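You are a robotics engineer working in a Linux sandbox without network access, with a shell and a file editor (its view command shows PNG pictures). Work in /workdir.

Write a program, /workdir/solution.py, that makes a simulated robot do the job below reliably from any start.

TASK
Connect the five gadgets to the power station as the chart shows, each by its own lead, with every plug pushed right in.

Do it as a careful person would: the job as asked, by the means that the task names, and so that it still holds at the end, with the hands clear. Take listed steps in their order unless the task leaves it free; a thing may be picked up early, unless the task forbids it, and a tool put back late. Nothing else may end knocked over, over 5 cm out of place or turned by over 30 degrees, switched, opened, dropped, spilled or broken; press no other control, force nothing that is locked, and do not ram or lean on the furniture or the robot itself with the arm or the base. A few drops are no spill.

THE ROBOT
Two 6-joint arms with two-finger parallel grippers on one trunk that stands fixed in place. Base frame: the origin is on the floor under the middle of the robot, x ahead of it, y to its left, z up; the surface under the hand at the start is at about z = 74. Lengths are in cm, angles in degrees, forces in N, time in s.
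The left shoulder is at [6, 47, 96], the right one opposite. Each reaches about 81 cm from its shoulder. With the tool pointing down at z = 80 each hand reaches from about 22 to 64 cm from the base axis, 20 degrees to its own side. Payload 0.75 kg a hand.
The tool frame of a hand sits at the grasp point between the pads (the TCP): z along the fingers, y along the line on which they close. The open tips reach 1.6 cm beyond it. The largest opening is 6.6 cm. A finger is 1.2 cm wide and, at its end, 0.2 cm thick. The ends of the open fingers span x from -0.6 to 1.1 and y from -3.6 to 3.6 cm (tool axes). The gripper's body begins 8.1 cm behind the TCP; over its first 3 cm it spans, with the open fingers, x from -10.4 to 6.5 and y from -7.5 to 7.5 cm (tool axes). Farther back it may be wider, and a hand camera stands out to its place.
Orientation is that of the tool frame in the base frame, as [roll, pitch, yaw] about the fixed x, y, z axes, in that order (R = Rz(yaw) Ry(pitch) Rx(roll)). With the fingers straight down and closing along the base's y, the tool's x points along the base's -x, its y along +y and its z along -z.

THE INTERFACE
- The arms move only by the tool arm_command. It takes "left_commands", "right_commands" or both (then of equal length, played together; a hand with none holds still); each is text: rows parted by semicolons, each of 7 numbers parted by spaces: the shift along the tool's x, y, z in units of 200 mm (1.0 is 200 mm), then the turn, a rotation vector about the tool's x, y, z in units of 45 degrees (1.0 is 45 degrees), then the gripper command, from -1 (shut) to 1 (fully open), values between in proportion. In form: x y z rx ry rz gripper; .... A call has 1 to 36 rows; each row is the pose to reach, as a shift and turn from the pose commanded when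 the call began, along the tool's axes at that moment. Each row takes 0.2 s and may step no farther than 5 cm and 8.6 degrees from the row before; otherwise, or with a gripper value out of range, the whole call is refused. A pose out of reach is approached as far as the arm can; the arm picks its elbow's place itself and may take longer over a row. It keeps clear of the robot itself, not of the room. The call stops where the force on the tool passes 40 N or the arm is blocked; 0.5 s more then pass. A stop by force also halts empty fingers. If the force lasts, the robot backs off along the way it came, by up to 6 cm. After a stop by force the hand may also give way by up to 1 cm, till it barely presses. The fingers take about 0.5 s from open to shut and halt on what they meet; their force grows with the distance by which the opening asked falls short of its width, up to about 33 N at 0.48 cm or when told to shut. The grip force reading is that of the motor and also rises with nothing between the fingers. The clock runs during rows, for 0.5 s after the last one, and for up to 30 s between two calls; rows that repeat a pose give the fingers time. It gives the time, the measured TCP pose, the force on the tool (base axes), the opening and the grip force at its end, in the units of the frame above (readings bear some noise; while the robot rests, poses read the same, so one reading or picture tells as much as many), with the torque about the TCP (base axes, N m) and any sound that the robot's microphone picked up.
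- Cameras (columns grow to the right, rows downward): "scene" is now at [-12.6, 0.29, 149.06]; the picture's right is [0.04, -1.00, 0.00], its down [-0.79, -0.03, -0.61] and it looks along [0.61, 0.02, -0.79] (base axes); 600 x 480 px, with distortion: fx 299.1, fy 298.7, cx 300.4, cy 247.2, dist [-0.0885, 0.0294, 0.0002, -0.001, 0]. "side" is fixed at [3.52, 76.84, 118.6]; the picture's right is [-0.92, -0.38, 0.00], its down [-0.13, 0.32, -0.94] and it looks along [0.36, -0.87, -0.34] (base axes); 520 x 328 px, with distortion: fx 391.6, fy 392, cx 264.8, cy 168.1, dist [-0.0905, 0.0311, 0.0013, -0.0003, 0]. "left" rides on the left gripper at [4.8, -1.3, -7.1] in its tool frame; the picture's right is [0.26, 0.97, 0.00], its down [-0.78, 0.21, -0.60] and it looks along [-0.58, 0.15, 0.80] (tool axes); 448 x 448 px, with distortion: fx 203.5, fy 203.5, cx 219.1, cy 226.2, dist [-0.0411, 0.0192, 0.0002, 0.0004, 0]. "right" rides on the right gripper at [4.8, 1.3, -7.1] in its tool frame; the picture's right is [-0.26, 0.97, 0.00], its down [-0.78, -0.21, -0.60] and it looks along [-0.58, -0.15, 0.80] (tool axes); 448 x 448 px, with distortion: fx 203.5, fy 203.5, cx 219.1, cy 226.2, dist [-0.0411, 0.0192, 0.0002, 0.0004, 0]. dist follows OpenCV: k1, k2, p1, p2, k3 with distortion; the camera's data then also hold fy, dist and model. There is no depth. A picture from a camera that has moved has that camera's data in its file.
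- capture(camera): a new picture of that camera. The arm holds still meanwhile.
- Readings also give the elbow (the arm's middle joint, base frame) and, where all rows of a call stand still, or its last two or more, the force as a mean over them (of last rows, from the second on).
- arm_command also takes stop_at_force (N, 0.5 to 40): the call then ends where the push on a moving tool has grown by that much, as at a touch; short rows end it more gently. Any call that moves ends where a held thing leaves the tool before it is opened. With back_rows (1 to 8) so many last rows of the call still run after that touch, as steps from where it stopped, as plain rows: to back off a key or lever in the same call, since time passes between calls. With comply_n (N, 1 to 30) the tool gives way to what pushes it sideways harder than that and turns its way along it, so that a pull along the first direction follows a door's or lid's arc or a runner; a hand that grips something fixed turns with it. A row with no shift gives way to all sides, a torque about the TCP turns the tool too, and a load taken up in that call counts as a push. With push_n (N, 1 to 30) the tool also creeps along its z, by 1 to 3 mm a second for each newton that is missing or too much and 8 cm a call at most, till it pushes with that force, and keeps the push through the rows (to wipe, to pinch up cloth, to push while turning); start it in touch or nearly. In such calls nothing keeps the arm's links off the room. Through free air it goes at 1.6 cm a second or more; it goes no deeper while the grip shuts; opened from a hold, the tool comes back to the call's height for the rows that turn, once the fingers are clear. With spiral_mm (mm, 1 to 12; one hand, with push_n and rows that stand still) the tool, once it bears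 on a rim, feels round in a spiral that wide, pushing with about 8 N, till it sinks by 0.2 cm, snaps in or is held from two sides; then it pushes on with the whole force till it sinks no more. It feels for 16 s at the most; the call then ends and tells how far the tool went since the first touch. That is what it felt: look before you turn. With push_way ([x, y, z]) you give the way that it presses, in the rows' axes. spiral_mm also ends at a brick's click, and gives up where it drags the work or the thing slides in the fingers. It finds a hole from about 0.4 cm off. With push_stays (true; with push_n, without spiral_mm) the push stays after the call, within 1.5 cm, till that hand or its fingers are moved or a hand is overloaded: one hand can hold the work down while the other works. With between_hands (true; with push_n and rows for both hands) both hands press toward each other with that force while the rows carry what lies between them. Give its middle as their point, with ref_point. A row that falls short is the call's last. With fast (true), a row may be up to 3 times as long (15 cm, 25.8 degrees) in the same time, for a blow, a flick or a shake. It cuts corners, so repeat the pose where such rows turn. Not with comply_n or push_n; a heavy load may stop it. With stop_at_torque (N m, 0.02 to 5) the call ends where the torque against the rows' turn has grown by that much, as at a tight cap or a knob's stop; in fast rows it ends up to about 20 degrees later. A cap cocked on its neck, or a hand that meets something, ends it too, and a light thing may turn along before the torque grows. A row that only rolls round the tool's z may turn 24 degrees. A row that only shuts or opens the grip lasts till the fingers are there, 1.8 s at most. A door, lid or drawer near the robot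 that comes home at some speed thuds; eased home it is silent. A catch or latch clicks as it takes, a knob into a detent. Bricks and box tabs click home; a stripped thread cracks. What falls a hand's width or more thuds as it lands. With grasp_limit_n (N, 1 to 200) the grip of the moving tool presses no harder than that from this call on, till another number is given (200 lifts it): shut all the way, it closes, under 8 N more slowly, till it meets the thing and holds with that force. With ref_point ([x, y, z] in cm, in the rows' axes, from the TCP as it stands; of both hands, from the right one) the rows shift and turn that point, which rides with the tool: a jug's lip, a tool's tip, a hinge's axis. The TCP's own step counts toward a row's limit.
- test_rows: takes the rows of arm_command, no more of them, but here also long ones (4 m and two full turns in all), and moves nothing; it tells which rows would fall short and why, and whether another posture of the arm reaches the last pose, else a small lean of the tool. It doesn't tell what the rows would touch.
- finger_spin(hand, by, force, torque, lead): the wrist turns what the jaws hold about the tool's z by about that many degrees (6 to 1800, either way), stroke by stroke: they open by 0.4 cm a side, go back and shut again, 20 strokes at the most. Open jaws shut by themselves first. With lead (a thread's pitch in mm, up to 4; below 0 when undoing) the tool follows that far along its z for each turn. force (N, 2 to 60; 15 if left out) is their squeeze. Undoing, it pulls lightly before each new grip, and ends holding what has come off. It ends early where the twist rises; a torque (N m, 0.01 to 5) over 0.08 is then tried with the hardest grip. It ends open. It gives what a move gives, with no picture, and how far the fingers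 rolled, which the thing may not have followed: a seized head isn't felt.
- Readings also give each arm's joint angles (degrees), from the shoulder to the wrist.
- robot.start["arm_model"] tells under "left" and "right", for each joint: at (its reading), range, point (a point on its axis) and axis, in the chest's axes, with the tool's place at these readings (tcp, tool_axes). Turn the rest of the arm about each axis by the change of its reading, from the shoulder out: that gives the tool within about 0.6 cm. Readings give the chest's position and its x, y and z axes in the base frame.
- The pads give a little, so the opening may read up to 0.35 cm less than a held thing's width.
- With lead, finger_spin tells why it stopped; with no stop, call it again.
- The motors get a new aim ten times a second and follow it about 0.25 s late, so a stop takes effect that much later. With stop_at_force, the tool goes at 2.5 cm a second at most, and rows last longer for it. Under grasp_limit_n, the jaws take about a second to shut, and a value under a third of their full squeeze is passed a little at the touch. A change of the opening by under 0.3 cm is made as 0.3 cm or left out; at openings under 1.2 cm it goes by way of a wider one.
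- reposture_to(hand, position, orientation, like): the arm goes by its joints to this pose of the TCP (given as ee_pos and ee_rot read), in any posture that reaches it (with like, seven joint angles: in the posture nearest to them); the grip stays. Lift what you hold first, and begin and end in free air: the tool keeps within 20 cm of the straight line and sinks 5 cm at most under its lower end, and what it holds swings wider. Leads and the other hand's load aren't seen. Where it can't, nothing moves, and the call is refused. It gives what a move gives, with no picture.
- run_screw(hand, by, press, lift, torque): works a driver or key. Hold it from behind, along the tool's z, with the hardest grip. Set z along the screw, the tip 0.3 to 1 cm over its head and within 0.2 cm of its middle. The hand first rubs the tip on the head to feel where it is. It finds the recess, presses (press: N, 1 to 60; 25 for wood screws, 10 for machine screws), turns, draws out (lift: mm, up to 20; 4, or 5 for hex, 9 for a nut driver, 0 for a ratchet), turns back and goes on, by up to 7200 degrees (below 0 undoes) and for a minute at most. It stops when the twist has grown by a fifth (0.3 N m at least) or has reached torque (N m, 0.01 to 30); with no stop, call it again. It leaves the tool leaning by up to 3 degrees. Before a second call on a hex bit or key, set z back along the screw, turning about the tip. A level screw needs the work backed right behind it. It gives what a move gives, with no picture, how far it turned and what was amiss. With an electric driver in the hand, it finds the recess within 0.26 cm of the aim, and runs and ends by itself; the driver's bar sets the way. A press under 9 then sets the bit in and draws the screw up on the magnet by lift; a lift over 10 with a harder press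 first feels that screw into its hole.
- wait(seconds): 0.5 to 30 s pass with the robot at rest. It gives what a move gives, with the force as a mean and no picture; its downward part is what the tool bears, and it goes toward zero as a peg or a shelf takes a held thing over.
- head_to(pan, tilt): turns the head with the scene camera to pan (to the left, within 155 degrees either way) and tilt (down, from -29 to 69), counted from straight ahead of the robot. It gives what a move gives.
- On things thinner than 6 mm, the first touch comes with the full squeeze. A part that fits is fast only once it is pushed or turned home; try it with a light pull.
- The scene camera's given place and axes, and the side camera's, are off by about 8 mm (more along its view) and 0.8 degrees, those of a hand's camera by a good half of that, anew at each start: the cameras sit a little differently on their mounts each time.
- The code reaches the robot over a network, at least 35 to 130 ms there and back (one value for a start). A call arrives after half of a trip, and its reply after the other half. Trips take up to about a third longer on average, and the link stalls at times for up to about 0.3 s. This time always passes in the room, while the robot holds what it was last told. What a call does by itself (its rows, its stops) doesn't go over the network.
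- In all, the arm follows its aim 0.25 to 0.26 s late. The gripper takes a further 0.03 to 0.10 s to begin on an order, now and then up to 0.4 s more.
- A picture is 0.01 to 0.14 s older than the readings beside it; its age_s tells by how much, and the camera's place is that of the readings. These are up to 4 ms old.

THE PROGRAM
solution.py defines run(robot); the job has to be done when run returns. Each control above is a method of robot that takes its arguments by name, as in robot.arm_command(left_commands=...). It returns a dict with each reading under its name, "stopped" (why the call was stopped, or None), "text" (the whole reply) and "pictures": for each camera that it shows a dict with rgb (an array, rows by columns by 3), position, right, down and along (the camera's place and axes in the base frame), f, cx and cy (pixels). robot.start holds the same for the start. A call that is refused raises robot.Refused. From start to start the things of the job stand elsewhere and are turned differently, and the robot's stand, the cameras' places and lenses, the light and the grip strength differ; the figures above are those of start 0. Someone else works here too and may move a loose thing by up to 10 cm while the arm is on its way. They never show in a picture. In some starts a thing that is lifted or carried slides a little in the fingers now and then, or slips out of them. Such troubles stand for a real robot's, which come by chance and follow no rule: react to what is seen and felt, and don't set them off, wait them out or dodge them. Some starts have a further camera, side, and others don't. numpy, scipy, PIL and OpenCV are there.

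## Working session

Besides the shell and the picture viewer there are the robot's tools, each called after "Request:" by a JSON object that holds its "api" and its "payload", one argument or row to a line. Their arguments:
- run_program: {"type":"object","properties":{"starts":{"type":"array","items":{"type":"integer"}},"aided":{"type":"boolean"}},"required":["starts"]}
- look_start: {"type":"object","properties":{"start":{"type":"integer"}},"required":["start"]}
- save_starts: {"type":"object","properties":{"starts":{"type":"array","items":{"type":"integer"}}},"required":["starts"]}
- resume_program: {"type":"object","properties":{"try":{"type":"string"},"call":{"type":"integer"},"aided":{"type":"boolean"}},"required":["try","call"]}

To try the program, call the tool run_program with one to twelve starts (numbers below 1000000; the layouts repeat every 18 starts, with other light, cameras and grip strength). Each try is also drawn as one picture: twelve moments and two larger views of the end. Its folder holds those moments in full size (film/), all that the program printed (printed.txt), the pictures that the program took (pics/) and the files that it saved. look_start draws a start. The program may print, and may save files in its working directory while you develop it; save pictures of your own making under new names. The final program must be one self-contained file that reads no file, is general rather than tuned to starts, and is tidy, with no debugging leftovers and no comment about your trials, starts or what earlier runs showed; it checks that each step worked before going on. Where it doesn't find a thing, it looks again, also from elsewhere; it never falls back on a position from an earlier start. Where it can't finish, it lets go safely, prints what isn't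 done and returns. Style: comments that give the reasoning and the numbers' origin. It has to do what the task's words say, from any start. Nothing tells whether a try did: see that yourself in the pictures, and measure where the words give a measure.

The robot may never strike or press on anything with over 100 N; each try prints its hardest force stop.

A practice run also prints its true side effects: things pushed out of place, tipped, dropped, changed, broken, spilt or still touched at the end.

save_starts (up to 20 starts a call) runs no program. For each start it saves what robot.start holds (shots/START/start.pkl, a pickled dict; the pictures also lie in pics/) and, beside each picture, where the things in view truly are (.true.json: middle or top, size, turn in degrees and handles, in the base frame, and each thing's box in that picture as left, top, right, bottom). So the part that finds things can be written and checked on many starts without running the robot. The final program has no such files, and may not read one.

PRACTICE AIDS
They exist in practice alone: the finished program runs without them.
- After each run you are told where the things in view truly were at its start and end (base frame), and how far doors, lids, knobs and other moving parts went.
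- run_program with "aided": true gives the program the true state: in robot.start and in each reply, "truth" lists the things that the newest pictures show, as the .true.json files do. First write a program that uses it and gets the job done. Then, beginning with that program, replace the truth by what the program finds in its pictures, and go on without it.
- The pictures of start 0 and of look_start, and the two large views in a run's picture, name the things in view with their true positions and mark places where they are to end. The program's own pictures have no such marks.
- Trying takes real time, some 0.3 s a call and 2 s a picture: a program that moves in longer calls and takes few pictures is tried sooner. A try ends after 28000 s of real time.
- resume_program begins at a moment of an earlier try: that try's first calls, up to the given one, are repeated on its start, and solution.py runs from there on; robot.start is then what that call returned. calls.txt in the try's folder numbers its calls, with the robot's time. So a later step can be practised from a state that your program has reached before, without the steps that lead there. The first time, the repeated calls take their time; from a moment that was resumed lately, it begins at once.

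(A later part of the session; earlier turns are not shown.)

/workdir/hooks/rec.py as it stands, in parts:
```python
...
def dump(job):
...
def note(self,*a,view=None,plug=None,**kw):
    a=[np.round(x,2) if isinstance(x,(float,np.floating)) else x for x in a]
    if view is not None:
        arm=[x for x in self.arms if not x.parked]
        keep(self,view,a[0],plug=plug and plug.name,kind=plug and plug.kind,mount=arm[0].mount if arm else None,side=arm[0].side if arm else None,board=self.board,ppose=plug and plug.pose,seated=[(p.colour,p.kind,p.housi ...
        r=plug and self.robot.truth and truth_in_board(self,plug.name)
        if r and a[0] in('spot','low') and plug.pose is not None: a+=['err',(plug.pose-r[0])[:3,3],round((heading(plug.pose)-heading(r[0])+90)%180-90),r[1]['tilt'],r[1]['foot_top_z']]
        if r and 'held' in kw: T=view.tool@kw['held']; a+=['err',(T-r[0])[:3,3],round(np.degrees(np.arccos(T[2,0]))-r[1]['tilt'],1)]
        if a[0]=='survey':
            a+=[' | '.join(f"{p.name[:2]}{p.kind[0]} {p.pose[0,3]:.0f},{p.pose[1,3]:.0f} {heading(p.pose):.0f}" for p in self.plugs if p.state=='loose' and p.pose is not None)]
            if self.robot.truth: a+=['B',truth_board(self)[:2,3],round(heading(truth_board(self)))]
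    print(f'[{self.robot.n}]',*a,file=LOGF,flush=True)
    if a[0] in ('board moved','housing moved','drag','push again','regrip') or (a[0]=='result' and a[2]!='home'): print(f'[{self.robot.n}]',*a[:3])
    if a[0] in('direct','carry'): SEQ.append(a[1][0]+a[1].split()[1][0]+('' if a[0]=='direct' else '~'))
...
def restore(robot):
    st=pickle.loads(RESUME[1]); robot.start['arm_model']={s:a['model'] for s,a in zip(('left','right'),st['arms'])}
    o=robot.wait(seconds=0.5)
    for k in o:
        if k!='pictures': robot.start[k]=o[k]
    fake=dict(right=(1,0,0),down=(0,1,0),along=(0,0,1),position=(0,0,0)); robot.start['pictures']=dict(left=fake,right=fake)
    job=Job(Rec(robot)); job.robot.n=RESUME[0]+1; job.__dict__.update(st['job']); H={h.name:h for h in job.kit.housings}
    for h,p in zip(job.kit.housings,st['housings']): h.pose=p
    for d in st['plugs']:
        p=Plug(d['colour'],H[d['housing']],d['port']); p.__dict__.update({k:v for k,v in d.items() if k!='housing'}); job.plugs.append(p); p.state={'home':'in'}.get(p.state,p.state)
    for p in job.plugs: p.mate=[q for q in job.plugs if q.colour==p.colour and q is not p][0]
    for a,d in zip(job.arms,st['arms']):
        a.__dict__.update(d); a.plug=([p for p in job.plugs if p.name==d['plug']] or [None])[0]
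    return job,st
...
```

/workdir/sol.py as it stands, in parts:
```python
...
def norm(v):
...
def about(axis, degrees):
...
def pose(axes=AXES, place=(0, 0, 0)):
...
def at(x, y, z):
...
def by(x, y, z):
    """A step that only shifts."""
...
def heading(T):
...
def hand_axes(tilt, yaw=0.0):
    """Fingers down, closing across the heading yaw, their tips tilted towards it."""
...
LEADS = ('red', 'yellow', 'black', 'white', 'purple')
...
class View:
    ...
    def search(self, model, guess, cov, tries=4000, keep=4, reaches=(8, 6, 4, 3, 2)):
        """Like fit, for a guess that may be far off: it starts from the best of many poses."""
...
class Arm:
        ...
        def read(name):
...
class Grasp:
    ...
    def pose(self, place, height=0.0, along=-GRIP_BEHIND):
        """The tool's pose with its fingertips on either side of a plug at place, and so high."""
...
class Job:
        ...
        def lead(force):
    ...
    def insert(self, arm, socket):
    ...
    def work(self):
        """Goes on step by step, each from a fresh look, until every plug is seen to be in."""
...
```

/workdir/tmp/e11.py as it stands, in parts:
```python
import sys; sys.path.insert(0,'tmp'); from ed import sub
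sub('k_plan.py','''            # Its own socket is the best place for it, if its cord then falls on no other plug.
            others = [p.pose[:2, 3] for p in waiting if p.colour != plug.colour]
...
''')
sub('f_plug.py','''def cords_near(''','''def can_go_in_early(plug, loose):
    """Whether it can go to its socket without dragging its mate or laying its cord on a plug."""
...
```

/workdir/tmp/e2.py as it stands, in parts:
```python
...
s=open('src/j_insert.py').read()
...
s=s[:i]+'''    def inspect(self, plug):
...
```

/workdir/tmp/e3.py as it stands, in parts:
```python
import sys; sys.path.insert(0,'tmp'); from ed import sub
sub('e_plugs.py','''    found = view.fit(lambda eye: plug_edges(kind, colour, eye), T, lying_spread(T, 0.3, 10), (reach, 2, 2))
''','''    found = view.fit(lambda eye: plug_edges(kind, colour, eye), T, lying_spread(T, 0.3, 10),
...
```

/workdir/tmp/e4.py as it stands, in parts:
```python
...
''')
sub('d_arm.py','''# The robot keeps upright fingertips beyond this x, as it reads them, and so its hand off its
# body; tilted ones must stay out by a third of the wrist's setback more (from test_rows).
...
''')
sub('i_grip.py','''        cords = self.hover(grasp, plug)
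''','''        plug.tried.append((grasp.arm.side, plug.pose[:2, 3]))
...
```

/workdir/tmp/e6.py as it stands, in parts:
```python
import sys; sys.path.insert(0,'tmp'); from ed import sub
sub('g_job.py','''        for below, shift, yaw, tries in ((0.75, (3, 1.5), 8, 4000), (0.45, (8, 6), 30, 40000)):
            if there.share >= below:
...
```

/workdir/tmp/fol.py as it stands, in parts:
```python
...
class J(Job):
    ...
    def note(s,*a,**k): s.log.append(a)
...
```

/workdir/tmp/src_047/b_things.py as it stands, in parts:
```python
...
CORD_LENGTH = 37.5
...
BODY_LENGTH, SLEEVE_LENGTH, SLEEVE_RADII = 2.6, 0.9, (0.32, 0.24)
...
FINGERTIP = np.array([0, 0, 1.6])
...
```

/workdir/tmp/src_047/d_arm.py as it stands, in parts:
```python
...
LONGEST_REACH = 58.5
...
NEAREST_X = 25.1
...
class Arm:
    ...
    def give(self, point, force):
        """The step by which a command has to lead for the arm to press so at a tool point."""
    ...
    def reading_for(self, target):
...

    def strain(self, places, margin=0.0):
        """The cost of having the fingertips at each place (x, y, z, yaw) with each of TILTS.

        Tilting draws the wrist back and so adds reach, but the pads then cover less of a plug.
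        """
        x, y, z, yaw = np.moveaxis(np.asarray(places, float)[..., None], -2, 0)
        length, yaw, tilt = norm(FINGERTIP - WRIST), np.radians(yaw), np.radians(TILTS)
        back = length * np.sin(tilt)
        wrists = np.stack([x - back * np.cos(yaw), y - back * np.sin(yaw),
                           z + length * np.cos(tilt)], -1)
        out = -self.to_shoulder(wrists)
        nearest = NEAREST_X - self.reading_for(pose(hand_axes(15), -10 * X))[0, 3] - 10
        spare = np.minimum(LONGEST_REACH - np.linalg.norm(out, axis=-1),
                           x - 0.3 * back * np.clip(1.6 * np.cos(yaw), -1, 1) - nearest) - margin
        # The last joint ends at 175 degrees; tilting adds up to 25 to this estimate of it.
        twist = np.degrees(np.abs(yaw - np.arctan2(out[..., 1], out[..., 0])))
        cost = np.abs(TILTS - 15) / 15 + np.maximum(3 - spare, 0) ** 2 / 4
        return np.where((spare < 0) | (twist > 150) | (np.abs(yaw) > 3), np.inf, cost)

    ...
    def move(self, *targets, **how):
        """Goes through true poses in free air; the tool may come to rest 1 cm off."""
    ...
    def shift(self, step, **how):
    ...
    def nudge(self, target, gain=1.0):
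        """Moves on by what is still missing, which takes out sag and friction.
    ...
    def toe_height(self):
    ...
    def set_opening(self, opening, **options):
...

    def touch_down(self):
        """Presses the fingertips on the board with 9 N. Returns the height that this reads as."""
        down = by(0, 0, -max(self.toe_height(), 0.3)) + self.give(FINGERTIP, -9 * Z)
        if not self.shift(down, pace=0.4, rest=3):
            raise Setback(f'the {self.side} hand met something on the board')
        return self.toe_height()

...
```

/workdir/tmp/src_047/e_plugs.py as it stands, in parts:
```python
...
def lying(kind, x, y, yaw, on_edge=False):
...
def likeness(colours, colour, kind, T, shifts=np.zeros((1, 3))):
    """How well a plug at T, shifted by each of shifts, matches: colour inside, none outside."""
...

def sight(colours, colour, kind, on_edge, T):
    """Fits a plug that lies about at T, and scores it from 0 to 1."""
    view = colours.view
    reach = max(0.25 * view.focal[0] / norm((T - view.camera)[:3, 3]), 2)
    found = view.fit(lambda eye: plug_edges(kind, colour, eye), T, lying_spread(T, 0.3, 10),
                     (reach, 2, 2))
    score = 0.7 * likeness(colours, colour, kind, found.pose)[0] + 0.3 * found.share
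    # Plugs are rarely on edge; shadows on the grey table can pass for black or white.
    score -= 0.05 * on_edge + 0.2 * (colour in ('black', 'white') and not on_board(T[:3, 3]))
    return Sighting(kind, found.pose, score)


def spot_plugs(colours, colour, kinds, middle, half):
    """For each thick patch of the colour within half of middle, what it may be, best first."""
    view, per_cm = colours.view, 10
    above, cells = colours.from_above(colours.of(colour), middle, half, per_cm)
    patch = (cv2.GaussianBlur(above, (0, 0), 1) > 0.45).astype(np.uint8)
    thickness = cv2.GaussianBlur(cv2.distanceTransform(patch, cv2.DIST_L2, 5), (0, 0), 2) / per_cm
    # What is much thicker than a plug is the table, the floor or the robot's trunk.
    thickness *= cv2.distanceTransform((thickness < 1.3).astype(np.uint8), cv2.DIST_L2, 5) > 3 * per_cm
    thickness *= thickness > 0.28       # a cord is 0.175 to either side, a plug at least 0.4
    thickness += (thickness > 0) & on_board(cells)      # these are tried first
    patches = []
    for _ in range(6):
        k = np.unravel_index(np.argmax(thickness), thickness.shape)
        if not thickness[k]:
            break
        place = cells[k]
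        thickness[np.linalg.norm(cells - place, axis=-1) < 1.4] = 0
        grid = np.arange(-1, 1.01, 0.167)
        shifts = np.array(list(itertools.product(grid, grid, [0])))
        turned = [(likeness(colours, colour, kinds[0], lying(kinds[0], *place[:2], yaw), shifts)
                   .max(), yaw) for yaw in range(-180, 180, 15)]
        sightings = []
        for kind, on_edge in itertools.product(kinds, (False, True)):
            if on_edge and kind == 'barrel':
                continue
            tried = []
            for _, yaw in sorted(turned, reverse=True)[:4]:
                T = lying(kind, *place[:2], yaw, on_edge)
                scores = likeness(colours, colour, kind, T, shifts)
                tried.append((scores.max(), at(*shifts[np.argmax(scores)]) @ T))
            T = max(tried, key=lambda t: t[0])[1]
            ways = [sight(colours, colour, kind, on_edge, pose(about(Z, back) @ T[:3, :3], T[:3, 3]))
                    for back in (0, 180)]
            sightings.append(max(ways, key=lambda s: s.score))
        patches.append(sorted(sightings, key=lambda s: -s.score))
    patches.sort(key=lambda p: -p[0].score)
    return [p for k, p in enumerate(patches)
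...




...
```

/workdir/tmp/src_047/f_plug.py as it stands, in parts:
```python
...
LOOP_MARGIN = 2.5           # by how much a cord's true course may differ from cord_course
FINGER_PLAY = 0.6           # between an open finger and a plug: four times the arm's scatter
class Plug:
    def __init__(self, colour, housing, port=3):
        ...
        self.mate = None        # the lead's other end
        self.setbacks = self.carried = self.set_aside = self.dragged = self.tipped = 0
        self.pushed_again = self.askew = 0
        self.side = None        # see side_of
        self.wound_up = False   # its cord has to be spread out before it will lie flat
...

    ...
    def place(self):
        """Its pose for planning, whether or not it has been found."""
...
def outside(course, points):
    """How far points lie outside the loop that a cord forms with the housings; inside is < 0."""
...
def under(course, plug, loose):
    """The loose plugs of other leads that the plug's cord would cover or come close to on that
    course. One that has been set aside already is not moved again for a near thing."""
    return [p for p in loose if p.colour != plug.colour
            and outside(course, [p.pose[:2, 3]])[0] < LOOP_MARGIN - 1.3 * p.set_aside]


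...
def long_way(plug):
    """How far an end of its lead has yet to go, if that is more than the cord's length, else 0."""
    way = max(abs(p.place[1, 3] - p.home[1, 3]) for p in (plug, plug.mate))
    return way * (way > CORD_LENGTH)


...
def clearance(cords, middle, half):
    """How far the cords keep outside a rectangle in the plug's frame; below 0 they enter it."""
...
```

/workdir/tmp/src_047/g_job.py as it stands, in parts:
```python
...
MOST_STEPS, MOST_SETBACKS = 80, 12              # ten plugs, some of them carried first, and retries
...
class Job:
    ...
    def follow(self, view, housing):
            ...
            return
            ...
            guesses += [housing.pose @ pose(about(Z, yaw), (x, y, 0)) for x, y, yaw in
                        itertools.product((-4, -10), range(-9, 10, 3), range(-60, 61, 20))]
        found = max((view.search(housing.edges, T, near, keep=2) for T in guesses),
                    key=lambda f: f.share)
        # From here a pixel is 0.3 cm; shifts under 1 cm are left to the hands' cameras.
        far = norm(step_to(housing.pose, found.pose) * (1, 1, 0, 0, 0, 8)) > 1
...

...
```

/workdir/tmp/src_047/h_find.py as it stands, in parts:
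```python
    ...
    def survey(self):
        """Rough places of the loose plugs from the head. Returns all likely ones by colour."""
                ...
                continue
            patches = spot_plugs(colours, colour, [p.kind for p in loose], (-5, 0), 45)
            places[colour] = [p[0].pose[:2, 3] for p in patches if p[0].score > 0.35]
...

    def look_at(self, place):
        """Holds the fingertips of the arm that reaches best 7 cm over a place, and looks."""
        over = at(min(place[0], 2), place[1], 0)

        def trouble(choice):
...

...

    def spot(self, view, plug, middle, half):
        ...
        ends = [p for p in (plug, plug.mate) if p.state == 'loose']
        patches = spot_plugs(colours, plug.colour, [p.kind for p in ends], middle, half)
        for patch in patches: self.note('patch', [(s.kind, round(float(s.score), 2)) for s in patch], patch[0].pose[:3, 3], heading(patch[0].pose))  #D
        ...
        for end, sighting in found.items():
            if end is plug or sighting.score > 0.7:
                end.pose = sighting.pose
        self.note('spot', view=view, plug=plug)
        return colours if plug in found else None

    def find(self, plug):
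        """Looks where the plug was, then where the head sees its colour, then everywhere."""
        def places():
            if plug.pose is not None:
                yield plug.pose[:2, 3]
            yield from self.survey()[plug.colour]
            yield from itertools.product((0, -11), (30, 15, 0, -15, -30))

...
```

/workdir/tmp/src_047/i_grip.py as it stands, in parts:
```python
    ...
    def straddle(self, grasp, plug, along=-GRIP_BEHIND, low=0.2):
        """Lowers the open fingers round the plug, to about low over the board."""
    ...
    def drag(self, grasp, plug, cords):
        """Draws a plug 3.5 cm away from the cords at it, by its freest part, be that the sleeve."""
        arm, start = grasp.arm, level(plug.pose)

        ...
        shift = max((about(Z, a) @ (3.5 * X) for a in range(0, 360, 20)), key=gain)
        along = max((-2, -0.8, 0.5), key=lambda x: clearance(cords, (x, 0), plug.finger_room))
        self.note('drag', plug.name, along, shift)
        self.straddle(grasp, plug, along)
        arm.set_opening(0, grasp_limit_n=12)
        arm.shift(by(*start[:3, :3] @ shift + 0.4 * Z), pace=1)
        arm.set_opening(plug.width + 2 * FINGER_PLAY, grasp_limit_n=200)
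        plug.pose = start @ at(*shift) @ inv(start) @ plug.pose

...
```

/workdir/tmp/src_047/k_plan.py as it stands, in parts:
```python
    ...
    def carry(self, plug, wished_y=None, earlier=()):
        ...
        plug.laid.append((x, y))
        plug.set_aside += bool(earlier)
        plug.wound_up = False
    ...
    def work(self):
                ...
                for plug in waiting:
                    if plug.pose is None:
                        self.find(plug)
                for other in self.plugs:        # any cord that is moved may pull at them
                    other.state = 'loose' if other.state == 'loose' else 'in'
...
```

View /workdir/tmp/b.png

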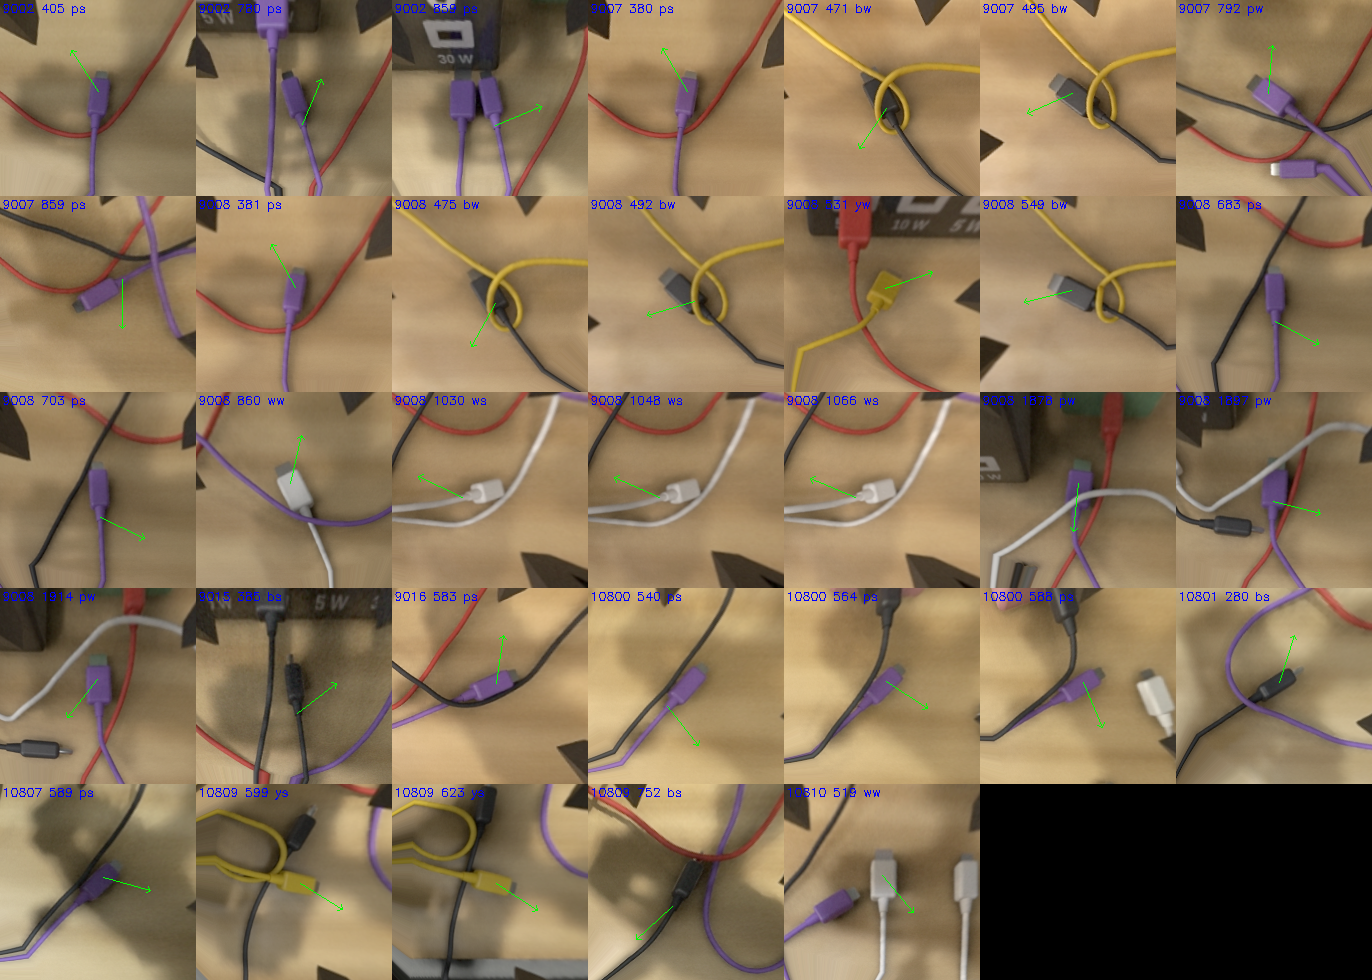

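```bash
cd /workdir && cat > tmp/e1.py <<'E'
import sys; sys.path.insert(0,'tmp'); from ed import sub
# 1: order and set-aside
sub('f_plug.py','''        self.setbacks = self.carried = self.set_aside = self.dragged = self.tipped = 0
        self.pushed_again = self.askew = 0
''','''        self.setbacks = self.carried = self.dragged = self.tipped = self.pushed_again = self.askew = 0
        self.known = False      # a hand's camera has shown which end of its lead it is
        self.set_aside = []     # the colours of the leads for which it has made way
''')
sub('f_plug.py','''    course. One that has been set aside already is not moved again for a near thing."""
    return [p for p in loose if p.colour != plug.colour
            and outside(course, [p.pose[:2, 3]])[0] < LOOP_MARGIN - 1.3 * p.set_aside]
''','''    course. One that has made way for this lead already is not moved again for a near thing."""
    return [p for p in loose if p.colour != plug.colour and outside(course, [p.pose[:2, 3]])[0]
            < LOOP_MARGIN - 1.3 * p.set_aside.count(plug.colour)]
''')
sub('f_plug.py','''if that is more than the cord's length, else 0."""''','''if that is more than the lead's length, else 0."""''')
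sub('f_plug.py','return way * (way > CORD_LENGTH)','return way * (way > CORD_LENGTH + 2 * BODY_LENGTH)')
sub('k_plan.py','plug.set_aside += bool(earlier)','plug.set_aside += [lead.colour for lead in earlier]')
sub('k_plan.py','''                    if plug.pose is None:
                        self.find(plug)
''','''                    if plug.pose is None or not plug.known:
                        self.find(plug)
''')
# 4: identity
sub('e_plugs.py','''def spot_plugs(colours, colour, kinds, middle, half):
    """For each thick patch of the colour within half of middle, what it may be, best first."""
    view, per_cm = colours.view, 10
''','''def spot_plugs(colours, ends, middle, half):
    """For each thick patch of a lead's colour within half of middle, which of these ends of the
    lead it may be, best first."""
    colour, kind, per_cm = ends[0].colour, ends[0].kind, 10
''')
sub('e_plugs.py','''        turned = [(likeness(colours, colour, kinds[0], lying(kinds[0], *place[:2], yaw), shifts)
                   .max(), yaw) for yaw in range(-180, 180, 15)]
        sightings = []
        for kind, on_edge in itertools.product(kinds, (False, True)):
            if on_edge and kind == 'barrel':
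                continue
            tried = []
            for _, yaw in sorted(turned, reverse=True)[:4]:
                T = lying(kind, *place[:2], yaw, on_edge)
                scores = likeness(colours, colour, kind, T, shifts)
                tried.append((scores.max(), at(*shifts[np.argmax(scores)]) @ T))
            T = max(tried, key=lambda t: t[0])[1]
            ways = [sight(colours, colour, kind, on_edge, pose(about(Z, back) @ T[:3, :3], T[:3, 3]))
                    for back in (0, 180)]
            sightings.append(max(ways, key=lambda s: s.score))
''','''        turned = [(likeness(colours, colour, kind, lying(kind, *place[:2], yaw), shifts).max(), yaw)
                  for yaw in range(-180, 180, 15)]
        sightings = []
        for end, on_edge in itertools.product(ends, (False, True)):
            if on_edge and end.kind == 'barrel':
                continue
            tried = []
            for _, yaw in sorted(turned, reverse=True)[:4]:
                scores = likeness(colours, colour, end.kind,
                                  lying(end.kind, *place[:2], yaw, on_edge), shifts)
                tried.append((scores.max(), *(place + shifts[np.argmax(scores)])[:2], yaw))
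            _, x, y, yaw = max(tried)
            guesses = [(x, y, yaw), (x, y, yaw + 180)]
            if end.pose is not None and norm(end.pose[:2, 3] - (x, y)) < 1.5:
                guesses.append((*end.pose[:2, 3], heading(end.pose)))
            sightings.append(max((sight(colours, colour, end.kind, on_edge, *g) for g in guesses),
                                 key=lambda s: s.score))
''')
sub('e_plugs.py','''def sight(colours, colour, kind, on_edge, T):
    """Fits a plug that lies about at T, and scores it from 0 to 1."""
    view = colours.view
''','''def sight(colours, colour, kind, on_edge, x, y, yaw):
    """Fits a plug that lies about so, and scores it from 0 to 1."""
    view, T = colours.view, lying(kind, x, y, yaw, on_edge)
''')
sub('h_find.py',"spot_plugs(colours, colour, [p.kind for p in loose], (-5, 0), 45)","spot_plugs(colours, loose, (-5, 0), 45)")
sub('h_find.py',"spot_plugs(colours, plug.colour, [p.kind for p in ends], middle, half)","spot_plugs(colours, ends, middle, half)")
sub('h_find.py','''            if end is plug or sighting.score > 0.7:
                end.pose = sighting.pose
''','''            if end is plug or sighting.score > 0.7:
                if end.mate in ends and norm((end.mate.place - sighting.pose)[:2, 3]) < 1.5:
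                    end.mate.pose = end.pose    # each end was taken for the other
                end.pose, end.known = sighting.pose, True
''')
sub('h_find.py','''            if plug.pose is not None:
                yield plug.pose[:2, 3]
''','''            for _ in range(2):      # the first look may show that it is where its mate was thought
                if plug.pose is not None:
                    yield plug.pose[:2, 3]
''')
sub('h_find.py','''        over = at(min(place[0], 2), place[1], 0)
''','''        over = at(np.clip(place[0], self.arms[0].nearest() + 3, 2), place[1], 0)
''')
sub('d_arm.py','''    def strain(self, places, margin=0.0):''','''    def nearest(self):
        """NEAREST_X on the board."""
        return NEAREST_X - self.reading_for(pose(hand_axes(15), -10 * X))[0, 3] - 10

    def strain(self, places, margin=0.0):''')
sub('d_arm.py','''        nearest = NEAREST_X - self.reading_for(pose(hand_axes(15), -10 * X))[0, 3] - 10
        spare = np.minimum(LONGEST_REACH - np.linalg.norm(out, axis=-1),
                           x - 0.3 * back * np.clip(1.6 * np.cos(yaw), -1, 1) - nearest) - margin
''','''        spare = np.minimum(LONGEST_REACH - np.linalg.norm(out, axis=-1),
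                           x - 0.3 * back * np.clip(1.6 * np.cos(yaw), -1, 1) - self.nearest()) - margin
''')
# 2: drag
sub('d_arm.py','''    def touch_down(self):
        """Presses the fingertips on the board with 9 N. Returns the height that this reads as."""
        down = by(0, 0, -max(self.toe_height(), 0.3)) + self.give(FINGERTIP, -9 * Z)
''','''    def touch_down(self, top=0.0):
        """Presses the fingertips with 9 N on the board, or on a thing so high. Returns the height
        that this reads as."""
        down = by(0, 0, -max(self.toe_height() - top, 0.3)) + self.give(FINGERTIP, -9 * Z)
''')
sub('i_grip.py','''        along = max((-2, -0.8, 0.5), key=lambda x: clearance(cords, (x, 0), plug.finger_room))
        self.note('drag', plug.name, along, shift)
        self.straddle(grasp, plug, along)
        arm.set_opening(0, grasp_limit_n=12)
        arm.shift(by(*start[:3, :3] @ shift + 0.4 * Z), pace=1)
        arm.set_opening(plug.width + 2 * FINGER_PLAY, grasp_limit_n=200)
''','''        free, along = max((clearance(cords, (x, 0), plug.finger_room), x) for x in (-2, -0.8, 0.5))
        self.note('drag', plug.name, along, shift, free)
        if free > -0.2:
            self.straddle(grasp, plug, along)
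            arm.set_opening(0, grasp_limit_n=12)
            arm.shift(by(*start[:3, :3] @ shift + 0.4 * Z), pace=1)
            arm.set_opening(plug.width + 2 * FINGER_PLAY, grasp_limit_n=200)
        else:       # any grip would take the cord along, so the fingertips press on the plug's top
            along = max((0, -0.5, 0.5), key=lambda x: clearance(cords, (x, 0), (0.6, 0.45)))
            top = 2 * plug.pose[2, 3]
            arm.move(grasp.pose(start, top + 2.5, along), opening=0.5)
            for over in (1.5, 0.9, 0.4):
                arm.nudge(grasp.pose(start, top + over, along))
            low = arm.touch_down(top)  #D
            arm.shift(by(*start[:3, :3] @ shift), pace=0.7)
            self.note('slid', top, low, arm.toe_height())
''')
sub('i_grip.py','''        """Draws a plug 3.5 cm away from the cords at it, by its freest part, be that the sleeve."""''','''        """Draws a plug 3.5 cm away from the cords at it, by its freest part."""''')
E
python3 tmp/e1.py && sed -i 's/^            low = arm.touch_down(top)  #D/            arm.touch_down(top)\n            low = arm.toe_height()  #D/' src/i_grip.py && grep -n "spot_plugs\|sight(" src/*.py && cat tmp/mkres.py hooks/main.py hooks/plan.py; cat tmp/fol.py; sed -n 95,217p src/b_things.py
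```

```text
src/e_plugs.py:106:def sight(colours, colour, kind, on_edge, x, y, yaw):
src/e_plugs.py:118:def spot_plugs(colours, ends, middle, half):
src/e_plugs.py:153:            sightings.append(max((sight(colours, colour, end.kind, on_edge, *g) for g in guesses),
src/h_find.py:19:            patches = spot_plugs(colours, loose, (-5, 0), 45)
src/h_find.py:45:        patches = spot_plugs(colours, ends, middle, half)
# usage: mkres.py RUN CALL hook...   builds solution.py that resumes from a checkpoint
import sys,pickle,glob,subprocess
run,n=sys.argv[1],int(sys.argv[2])
ck=pickle.load(open(glob.glob(f'/workdir/runs/{run}*/ck.pkl')[0],'rb'))
subprocess.run(['python3','/workdir/build.py']+sys.argv[3:])
open('/workdir/solution.py','a').write(f'\nRESUME=({n},{ck[n]!r})\n')

def run(robot):
    t0=time.time()
    job=restore(robot)[0] if RESUME else Job(Rec(robot))
    try:
        job.work()
        job.clear_hands()
    finally:
        dump(job); print(*SEQ); print('real',round(time.time()-t0),'sim',job.robot.t,'calls',job.robot.n,'home',sum(p.state=='checked' for p in job.plugs))
CHART=[('red','fan'),('yellow','speaker'),('black','night light'),('white','clock'),('purple','battery')]
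def aside(job,plug,x,y,yaw):
    job.find(plug); place=pose(about(Z,yaw),(x,y,0)); arm=job.nearest_arm(plug)
    if not job.least_tilt(arm,place): place=job.free_place(plug,place,8,[arm])
    job.carry(arm,plug,place)
def run(robot):
    t0=time.time(); first=0
    if RESUME: job,st=restore(robot); first=st['step']
    else: job=Job(Rec(robot))
    try:
        if not RESUME:
            v=job.overview(); keep(job,v,'scene')
            for arm in job.arms:
                vs=job.calibrate(arm)
                job.note(arm.side,len(vs),arm.errors,arm.fit_errors(vs))
            H={h.name:h for h in job.kit.housings}
            for k,(c,g) in enumerate(CHART):
                a=Plug(c,H['station'],k+1); b=Plug(c,H[g]); a.mate,b.mate=b,a; job.plugs+=[a,b]
        P={p.name[0]+p.name.split()[1][0]:p for p in job.plugs}
        y=job.board[1,3]
        for step,n in list(enumerate(ORDERS[0 if y<-4.5 else 1 if y<1 else 2].split()))[first:]:
            checkpoint(job,step=step); plug=P[n[:2]]; fails=0; job.survey()
            for _ in range(5):
                try:
                    if ':' in n: aside(job,plug,*eval(n[3:])); break
                    job.connect(plug)
                    if plug.state!='loose': break
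                except Setback as e:
                    print(e); fails+=1
                    for arm in job.arms: job.let_go(arm)
                    if fails==2: break
        job.survey()
    finally:
        dump(job); print('real',round(time.time()-t0),'sim',job.robot.t,'calls',job.robot.n,'home',sum(p.state=='home' for p in job.plugs),'pops',job.pops)
ORDERS=['rs rw ws:4,-27.8,0 ps pw bs bw yw:3,34,0 ys yw ww ws','rs rw ws:4,-27.8,0 ps pw bs:-1,-3,0 bw bs yw:1,18,0 ys yw ww ws','rs rw ws:4,-27.8,0 ps pw ww bs bw ws yw ys']
import sys,glob,json,time
from sol import *
from PIL import Image
def load(f):
    d=json.load(open(f[:-4]+'.json')); d['rgb']=np.array(Image.open(f).convert('RGB')); 
    if 'f' not in d: d['f']=d['fx']
    return View(d)
class J(Job):
    def __init__(s): s.kit=Kit(); s.log=[]
    def note(s,*a,**k): s.log.append(a)
for run in sys.argv[1:]:
    fs=sorted(glob.glob(f'runs/{run}/pics/*_scene.png'),key=lambda f:int(f.split('/')[-1].split('_')[0]))
    j=J(); last=None
    for f in fs[1:]:
        v=load(f)
        found=v.search(j.kit.edges,last,spread(0.5,0.4),500,1,(4,3,2)) if last is not None else None
        if found is None or found.share<0.5: found=v.search(j.kit.edges,at(41,0,74.9),spread((7,8,0.6),(0.7,0.7,6)),40000,6)
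        last=found.pose
        v.camera=inv(found.pose)@v.given
        j.log=[]; t=time.time()
        for h in j.kit.housings: j.follow(v,h)
        sh=[round(a[2]/max(a[3],1),2) for a in j.log if a[0]=='housing']
        mv=[a[1:] for a in j.log if a[0]!='housing']
        if mv or min(sh)<0.6: print(f,round(found.share,2),sh,mv,round(time.time()-t,1))
    first = unit(np.cross(eye, X + 0.01 * Y))
    out = np.array([about(unit(eye), 360 * (k + 0.5) / count) @ first for k in range(count)])
    points = np.sign(out) * (np.asarray(size) / 2 - radius) + radius * out
    return np.c_[points, np.cross(unit(eye), out), -out, np.tile(contrast, (count, 1))]


def placed(edges, T):
    R = T[:3, :3].T
    return np.c_[apply(T, edges[:, :3]), edges[:, 3:6] @ R, edges[:, 6:9] @ R, edges[:, 9:]]


def crossings(eye, points, middle, size):
    """Whether each ray from eye through a point meets a box, and if so before the point."""
    ray = points - eye
    ray = np.where(np.abs(ray) < 1e-6, 1e-6, ray)
    a, b = (middle - size / 2 - eye) / ray, (middle + size / 2 - eye) / ray
    enter, leave = np.minimum(a, b).max(1), np.maximum(a, b).min(1)
    meets = (enter < leave) & (enter > 0)
    return meets, meets & (enter < 0.97)


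class Housing:
    """The station or a gadget. Its frame has its origin at the foot of its front face."""

    def __init__(self, name):
        x, y, size, self.radius, self.colour, self.kind = HOUSINGS[name]
        self.name, self.pose, self.size = name, at(x, y, 0), np.array(size)
        self.middle, self.top = self.size * (0.5, 0, 0.5), TOPS.get(name, size[2])

    def mouth(self, port=3):
        """A socket's place. Port 1 is the leftmost; a gadget's one socket is in the middle."""
        return np.array([0, (3 - port) * PORT_PITCH, PORT_Z if self.kind == 'wide' else SOCKET_Z])

    def edges(self, eye):
        edges = [outline(self.middle, self.size, self.radius, eye, CONTRAST[self.colour],
                         most=14 if self.kind == 'wide' else 7)]
        if self.name == 'clock':        # its display
            edges.append(rectangle(5.4 * Z, 3.156 * Y, 1.532 * Z, CONTRAST['glass'], 5))
        if norm(eye) > 50:              # from so far, a socket is no more than a pixel or two
            return np.vstack(edges)
        if self.kind == 'wide':         # each port is a dark hole in a light frame
            for port in range(1, 6):
                edges += [rectangle(self.mouth(port), 1.305 * Y, 0.853 * Z, 0.7 * LIGHT, 4),
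                          rectangle(self.mouth(port), 0.655 * Y, 0.26 * Z, -0.7 * LIGHT, 3)]
        elif self.kind == 'flat':
            edges.append(rectangle(self.mouth(), 0.433 * Y, 0.153 * Z, -0.7 * LIGHT, 3))
        else:
            rim = np.array([about(X, a) @ Y for a in range(0, 360, 30)])
            edges.append(np.c_[self.mouth() + 0.282 * rim, np.cross(rim, X), -rim,
                               np.tile(-0.7 * LIGHT, (len(rim), 1))])
        return np.vstack(edges)


class Kit:
    """The board with the housings on it."""

    def __init__(self):
        self.housings = [Housing(name) for name in HOUSINGS]
        self.station, *self.gadgets = self.housings

    def hides(self, eye, points, margin=-0.45):
        """Which points lie behind a housing, or with a margin above zero, near its outline."""
        hidden = np.zeros(len(points), bool)
        for housing in self.housings:
            local = inv(housing.pose)
            hidden |= crossings(apply(local, eye), apply(local, points), housing.middle,
                                housing.size + 2 * margin)[1 if margin < 0 else 0]
        return hidden

    def edges(self, eye):
        (dx, dy), wood = BOARD_HALF, CONTRAST['wood']
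        edges = [line((-18, s * dy, 0), (12, s * dy, 0), -s * Y, wood, 12) for s in (1, -1)]
        edges.append(line((-dx, -35, 0), (-dx, 35, 0), X, wood, 20))
        edges += [placed(h.edges(apply(inv(h.pose), eye)), h.pose) for h in self.housings]
        edges = np.vstack(edges)
        return edges[~self.hides(eye, edges[:, :3])]

    def clear_of(self, tool, opening):
        """Whether a hand keeps 0.4 cm off every housing."""
        fingers = np.vstack(FINGER_HULLS) + opening / 2 * Y
        hand = np.vstack([PALM, fingers, fingers * (1, -1, 1)])
        for housing in self.housings:
            points = apply(inv(housing.pose) @ tool, hand)
            over = np.all(np.abs(points - housing.middle)[:, :2] < housing.size[:2] / 2 + 0.4, 1)
            if np.any(points[over, 2] < housing.top + 0.4):
                return False
        return True


def finger_edges(opening):
    edges = []
    for mirror in ((1, 1, 1), (1, -1, 1)):
        for a, b, inward, count in FINGER_EDGES:
            a, b = (a + opening / 2 * Y) * mirror, (b + opening / 2 * Y) * mirror
            edges.append(line(a, b, np.multiply(inward, mirror), -LIGHT, count))
    return np.vstack(edges)


def plug_edges(kind, colour, eye, with_nose=True):
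    """A plug's silhouette: body, the cord's tapering sleeve, and the metal nose."""
    (width, height, radius), nose, _ = PLUGS[kind]
    size, contrast = np.array([BODY_LENGTH, width, height]), CONTRAST[colour]
    body = np.vstack([outline(np.zeros(3), size, radius, eye, contrast, spacing=0.2, most=9),
                      corner_arcs(size, radius, eye, contrast)])
    root, end = -BODY_LENGTH / 2 * X, -(BODY_LENGTH / 2 + SLEEVE_LENGTH) * X
    sleeve_box = (root + end) / 2, np.array([SLEEVE_LENGTH, 0.66, 0.66])
    body = body[~crossings(eye, body[:, :3], *sleeve_box)[0]]
    side = unit(np.cross(X, eye))
    rest = [line(root - 0.1 * X + s * SLEEVE_RADII[0] * side, end + s * SLEEVE_RADII[1] * side,
                 -s * side, contrast, 5) for s in (1, -1)]
    middle = (BODY_LENGTH + nose[0]) / 2 * X
    if colour == 'white':       # it makes no edge against its nose
        body = body[~crossings(eye, body[:, :3], middle, np.add(nose[:3], 0.1))[0]]
    if with_nose:
        rest.append(outline(middle, nose[:3], nose[3], eye, CONTRAST['grey'], spacing=0.2))
    rest = np.vstack(rest)
    return np.vstack([body, rest[~crossings(eye, rest[:, :3], np.zeros(3), size + 0.06)[0]]])


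def box_corners(middle, size):
    return middle + np.array(list(itertools.product((-0.5, 0.5), repeat=3))) * size
```

```bash
cd /workdir && cat > tmp/e2.py <<'E'
import sys; sys.path.insert(0,'tmp'); from ed import sub
sub('h_find.py','''                if end.mate in ends and norm((end.mate.place - sighting.pose)[:2, 3]) < 1.5:
                    end.mate.pose = end.pose    # each end was taken for the other
''','''                at_mates_place = norm((end.mate.place - sighting.pose)[:2, 3]) < 1.5
                if at_mates_place and end.mate in ends and end.pose is not None:
                    end.mate.pose = end.pose    # each end was taken for the other
''')
sub('g_job.py','''range(-9, 10, 3), range(-60, 61, 20))]
        found = max((view.search(housing.edges, T, near, keep=2) for T in guesses),
                    key=lambda f: f.share)
''','''range(-9, 10, 3), (-30, -10, 10, 30))]
        # A square housing would fit as well a quarter turn further.
        found = max([there] + [view.search(housing.edges, T, near, keep=2) for T in guesses],
                    key=lambda f: f.share * (abs(heading(f.pose)) < 45))
''')
E
python3 tmp/e2.py && python3 - <<'E'
p='/workdir/hooks/rec.py'; s=open(p).read()
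s=s.replace("p.state={'home':'in'}.get(p.state,p.state)","p.state={'home':'in'}.get(p.state,p.state); p.set_aside=p.set_aside if isinstance(p.set_aside,list) else list(LEADS)*p.set_aside; p.known=d.get('known',True)")
s=s.replace("'drag','push again'","'drag','slid','push again'")
open(p,'w').write(s)
E
cat > hooks/few.py <<'E'

def run(robot):
    global MOST_STEPS
    job=restore(robot)[0]; MOST_STEPS=3
    try:
        job.work(); job.survey()
    finally:
        dump(job); print(*SEQ)
E
python3 build.py >/dev/null; ./py tmp/fol.py 047_start10800 | tail -12; grep CK runs/047_start10800/log.txt | tr '\n' ' '; grep CK runs/047_start10807/log.txt | tr '\n' ' '; python3 tmp/mkres.py 047_start10800 525 rec few 2>&1 | tail -1
```

```text
runs/047_start10800/pics/1023_scene.png 0.66 [0.75, 0.71, 0.52, 0.74, 0.74, 0.61] [] 0.2
runs/047_start10800/pics/1025_scene.png 0.67 [0.76, 0.69, 0.56, 0.76, 0.74, 0.63] [] 0.2
runs/047_start10800/pics/1051_scene.png 0.66 [0.76, 0.69, 0.58, 0.81, 0.69, 0.58] [] 0.2
runs/047_start10800/pics/1053_scene.png 0.66 [0.76, 0.71, 0.58, 0.76, 0.74, 0.58] [] 0.2
runs/047_start10800/pics/1079_scene.png 0.64 [0.76, 0.71, 0.56, 0.74, 0.71, 0.55] [] 0.3
runs/047_start10800/pics/1081_scene.png 0.67 [0.77, 0.71, 0.58, 0.81, 0.71, 0.63] [] 0.2
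runs/047_start10800/pics/1107_scene.png 0.66 [0.75, 0.71, 0.58, 0.79, 0.74, 0.63] [] 0.2
runs/047_start10800/pics/1109_scene.png 0.65 [0.76, 0.69, 0.56, 0.79, 0.69, 0.63] [] 0.2
runs/047_start10800/pics/1135_scene.png 0.66 [0.75, 0.74, 0.55, 0.81, 0.69, 0.61] [] 0.2
runs/047_start10800/pics/1137_scene.png 0.67 [0.75, 0.71, 0.56, 0.79, 0.74, 0.61] [] 0.2
runs/047_start10800/pics/1163_scene.png 0.67 [0.76, 0.74, 0.56, 0.79, 0.74, 0.61] [] 0.2
runs/047_start10800/pics/1165_scene.png 0.65 [0.75, 0.69, 0.56, 0.76, 0.74, 0.61] [] 0.2
[0] CK {} [75] CK {} [101] CK {} [153] CK {} [206] CK {} [229] CK {} [279] CK {} [301] CK {} [353] CK {} [403] CK {} [454] CK {} [504] CK {} [526] CK {} [551] CK {} [575] CK {} [599] CK {} [651] CK {} [673] CK {} [725] CK {} [747] CK {} [797] CK {} [816] CK {} [832] CK {} [861] CK {} [889] CK {} [917] CK {} [945] CK {} [973] CK {} [1001] CK {} [1029] CK {} [1057] CK {} [1085] CK {} [1113] CK {} [1141] CK {} [0] CK {} [76] CK {} [102] CK {} [154] CK {} [205] CK {} [257] CK {} [286] CK {} [367] CK {} [449] CK {} [503] CK {} [553] CK {} [575] CK {} [600] CK {} [649] CK {} [671] CK {} [725] CK {} [747] CK {} [797] CK {} [827] CK {} KeyError: 525
```

```bash
cd /workdir && ./py tmp/fol.py 047_start10800 | grep "night" | cut -c1-200; python3 tmp/mkres.py 047_start10800 526 rec few 2>&1 | tail -1
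```

```text
runs/047_start10800/pics/598_scene.png 0.6 [0.77, 0.74, 0.58, 0.76, 0.1, 0.58] [('night light', array([  6.16561936, -21.92011708]), -2.667102784721812)] 2.5
runs/047_start10800/pics/622_scene.png 0.64 [0.79, 0.76, 0.65, 0.76, 0.21, 0.63] [('night light', array([  3.8860663, -22.7442136]), 21.989413090058616)] 2.6
runs/047_start10800/pics/866_scene.png 0.58 [0.76, 0.71, 0.55, 0.81, 0.0, 0.58] [('night light', array([  2.61176897, -25.71502548]), 16.294757855144834)] 2.5
```

Request:
{"api": "resume_program", "payload": {
  "try": "047_start10800",
  "call": 526
}}

```text
start 10800: the program ran to its end; ended at 854 s after 100 calls; force stops 2, the hardest at 40 N; side effects: none; picture: runs/048_start10800/film.png
truly, at the start (base frame, cm): red charging lead middle [27.2, -15.5, 75.1]; red wide plug middle [38.6, -12.6, 75.3], turned -90.0 degrees; red small plug middle [38.6, -18.4, 75.5], turned -90.0 degrees; yellow charging lead middle [27.2, 25.0, 75.1]; yellow wide plug middle [38.6, 27.9, 75.3], turned -90.0 degrees; yellow small plug middle [38.5, 22.1, 75.3], turned -90.0 degrees; black charging lead middle [27.2, 11.5, 75.1]; black wide plug middle [38.6, 14.4, 75.3], turned -90.0 degrees; black small plug middle [38.6, 8.6, 75.5], turned -90.0 degrees; white charging lead middle [27.2, -29.0, 75.1]; white wide plug middle [38.6, -26.1, 75.3], turned -90.0 degrees; white small plug middle [38.5, -31.9, 75.3], turned -90.0 degrees; purple charging lead middle [27.2, -2.0, 75.1]; purple wide plug middle [38.6, 0.9, 75.3], turned -90.0 degrees; purple small plug middle [38.5, -4.9, 75.3], turned -90.0 degrees; mini fan middle [53.6, -15.0, 80.0], turned -90.0 degrees
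truly, at the end (base frame, cm): red charging lead middle [37.4, -4.4, 76.2]; red wide plug middle [44.5, 8.6, 78.1], turned -90.0 degrees; red small plug middle [49.4, -15.1, 77.1], turned -89.0 degrees; yellow charging lead middle [40.0, 17.4, 76.4]; yellow wide plug middle [44.5, 4.9, 78.1], turned -92.0 degrees; yellow small plug middle [49.8, 28.4, 77.1], turned -88.0 degrees; black charging lead middle [37.4, -12.6, 76.4]; black wide plug middle [44.5, 1.0, 78.1], turned -88.0 degrees; black small plug middle [48.9, -24.5, 77.1], turned -91.0 degrees; white charging lead middle [27.5, -20.5, 75.3]; white wide plug middle [40.7, -17.1, 75.5], turned -105.0 degrees; white small plug middle [33.8, -33.1, 75.3], turned -132.0 degrees; purple charging lead middle [36.2, -20.1, 75.9]; purple wide plug middle [44.5, -6.6, 78.1], turned -90.0 degrees; purple small plug middle [45.3, -34.0, 77.0], turned -91.0 degrees; battery pack middle [51.8, -34.0, 76.9], turned -90.0 degrees
[541] drag purple small plug 0.5
[547] slid 0.85 0.7
Setback: a cord lay against the purple small plug.
ps ps ww~
```

```bash
cd /workdir && grep -E "patch|drag|slid|cords|nudge" runs/048_start10800/log.txt | head -16 | cut -c1-160; grep CK runs/046_start9002/log.txt | tr '\n' ' ' | cut -c 300-; python3 tmp/mkres.py 047_start10807 575 rec few 2>&1 | tail -1
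```

```text
[532] patch [('flat', 0.95), ('flat', 0.66)] [  1.84 -20.25   0.42] -42.13
[536] nudge [0.02 0.08 0.08 0.06 0.35 0.01]
[537] nudge [ 0.27  0.    0.22  0.29 -0.24  0.18]
[541] patch [('flat', 0.96), ('flat', 0.61)] [  1.87 -20.57   0.42] -41.35
[541] cords purple small plug -0.65
[541] drag purple small plug 0.5 [-0.61 -3.45  0.  ] -0.69
[543] nudge [ 0.25  0.13  0.15  0.48 -0.43 -0.09]
[544] nudge [ 0.03 -0.   -0.    0.11 -0.26 -0.22]
[545] nudge [-0.13 -0.2  -0.15 -0.66  0.22  0.04]
[547] slid 0.85 0.7 0.46
[553] patch [('flat', 0.97), ('flat', 0.64)] [ -0.23 -21.91   0.39] -40.94
[557] nudge [ 0.05  0.06  0.09  0.15 -0.04  0.4 ]
[558] nudge [-0.02 -0.11  0.02 -0.19  0.13 -0.14]
[562] patch [('flat', 0.97), ('flat', 0.61)] [ -0.25 -22.16   0.44] -41.03
[562] cords purple small plug 1.97
[564] nudge [ 0.08  0.02 -0.07 -0.16 -0.03  0.18]
042] CK {} [1072] CK {} [1086] CK {} [1135] CK {} [1163] CK {} 
```

Request:
{"api": "resume_program", "payload": {
  "try": "047_start10807",
  "call": 575
}}

```text
start 10807: the program ran to its end; ended at 981 s after 97 calls; force stops 1, the hardest at 40 N; side effects: none; picture: runs/049_start10807/film.png
truly, at the start (base frame, cm): red charging lead middle [27.9, -9.9, 75.1]; red wide plug middle [39.3, -7.1, 75.3], turned -90.0 degrees; red small plug middle [39.3, -12.8, 75.5], turned -90.0 degrees; yellow charging lead middle [28.2, 30.6, 75.1]; yellow wide plug middle [39.6, 33.4, 75.3], turned -90.0 degrees; yellow small plug middle [39.4, 27.7, 75.3], turned -90.0 degrees; black charging lead middle [28.1, 17.1, 75.1]; black wide plug middle [39.5, 19.9, 75.3], turned -90.0 degrees; black small plug middle [39.5, 14.2, 75.5], turned -90.0 degrees; white charging lead middle [27.8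, -23.4, 75.1]; white wide plug middle [39.2, -20.6, 75.3], turned -90.0 degrees; white small plug middle [39.1, -26.3, 75.3], turned -90.0 degrees; purple charging lead middle [28.0, 3.6, 75.1]; purple wide plug middle [39.4, 6.4, 75.3], turned -90.0 degrees; purple small plug middle [39.2, 0.7, 75.3], turned -90.0 degrees; charging board middle [38.5, 3.6, 76.0], turned -90.0 degrees
truly, at the end (base frame, cm): red charging lead middle [38.1, 1.0, 76.2]; red wide plug middle [45.3, 14.0, 78.1], turned -86.0 degrees; red small plug middle [50.2, -9.5, 77.1], turned -92.0 degrees; yellow charging lead middle [40.9, 22.9, 76.4]; yellow wide plug middle [45.3, 10.4, 78.1], turned -91.0 degrees; yellow small plug middle [50.8, 34.0, 77.1], turned -89.0 degrees; black charging lead middle [38.1, -7.0, 76.4]; black wide plug middle [45.3, 6.5, 78.1], turned -88.0 degrees; black small plug middle [49.5, -19.0, 77.0], turned -92.0 degrees; white charging lead middle [21.1, -15.9, 75.0]; white wide plug middle [27.8, -4.1, 75.4], turned -80.0 degrees; white small plug middle [33.7, -26.6, 75.3], turned -121.0 degrees; purple charging lead middle [36.9, -14.4, 76.0]; purple wide plug middle [45.3, -1.0, 78.1], turned -90.0 degrees; purple small plug middle [45.9, -28.5, 77.1], turned -91.0 degrees; travel speaker middle [54.9, 34.0, 78.6], turned -90.0 degrees
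[590] drag purple small plug 0.5
[596] slid 0.88 0.78
Setback: a cord lay against the purple small plug.
ps ps ww~
```

```bash
cd /workdir && python3 build.py rec main && ./py tmp/simplan.py 0 2 7 8 9 13 | cut -c1-260; cp -r src tmp/src_050
```

```text
0 [38. -2.] bsL15>-3,14,0 psR15>-8,-20,0 pwR15 rsR15 rwR15>-2,4,0 rwL15 bsL15>1,0,0 bwL15 bsR15 ywL15 ysL15 wwR15>-8,-32,0 wsR15>-10,-28,0 psR15 wwR15 wsR11>-11,-3,-75 wsL15
2 [38. -7.] bsL15>-3,14,0 psR15>-8,-20,0 pwR15 rsR15 rwR15>-7,6,0 rwL15 bsL24>3,2,-15 bwL15>-7,10,0 bwR15 bsR15 ywL18 ysL15 wwR15>-8,-32,0 wsR15>-10,-28,0 psR15 wwR15 wsR11>-11,-3,-75 wsL15
7 [38.  4.] bsL15>-3,14,0 psR15>-9,-20,0 pwL24 rsR15 rwR15>-4,0,15 rwL15 bsL15>0,-1,45 bwL15 bsR15 ywL15 ysL15 wwR15>-9,-32,0 wsR15>-11,-27,0 psR15 wwR15>-8,6,45 wwL15 wsR15>-10,-15,-75 wsL18
8 [39. -1.] bsL15>-3,14,0 psR15>-9,-20,0 pwR15 rsR15 rwR15>-2,4,0 rwL15 bsL15>0,-2,0 bwL15 bsR15 ywL15 ysL15 wwR15>-9,-32,0 wsR15>-11,-27,0 psR15 wwR15 wsR13>-12,-2,-75 wsL15
9 [39. -6.] bsL15>-3,14,0 psR15>-9,-20,0 pwR15 rsR15 rwR15>-5,6,0 rwL15 bsL22>1,0,-15 bwL15>-8,10,0 bwR15 bsR15 ywL18 ysL15 wwR15>-10,-32,0 wsR15>-11,-27,0 psR15 wwR15 wsR15>-12,-2,-75 wsL15
13 [43.  3.] bsL15>-13,7,0 psR16>-9,-20,0 pwL15>-2,-4,0 pwR25 rsR15 rwR15>-6,0,15 rwL15 bsL15>-13,-3,0 bwL15 bsR15 ywL15 ysL15 wwR15>-14,-22,0 wsR15>-7,-32,0 psR15 wwR15>-12,-4,0 wwL23 wsR15>-13,-4,-60 wsL15
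```

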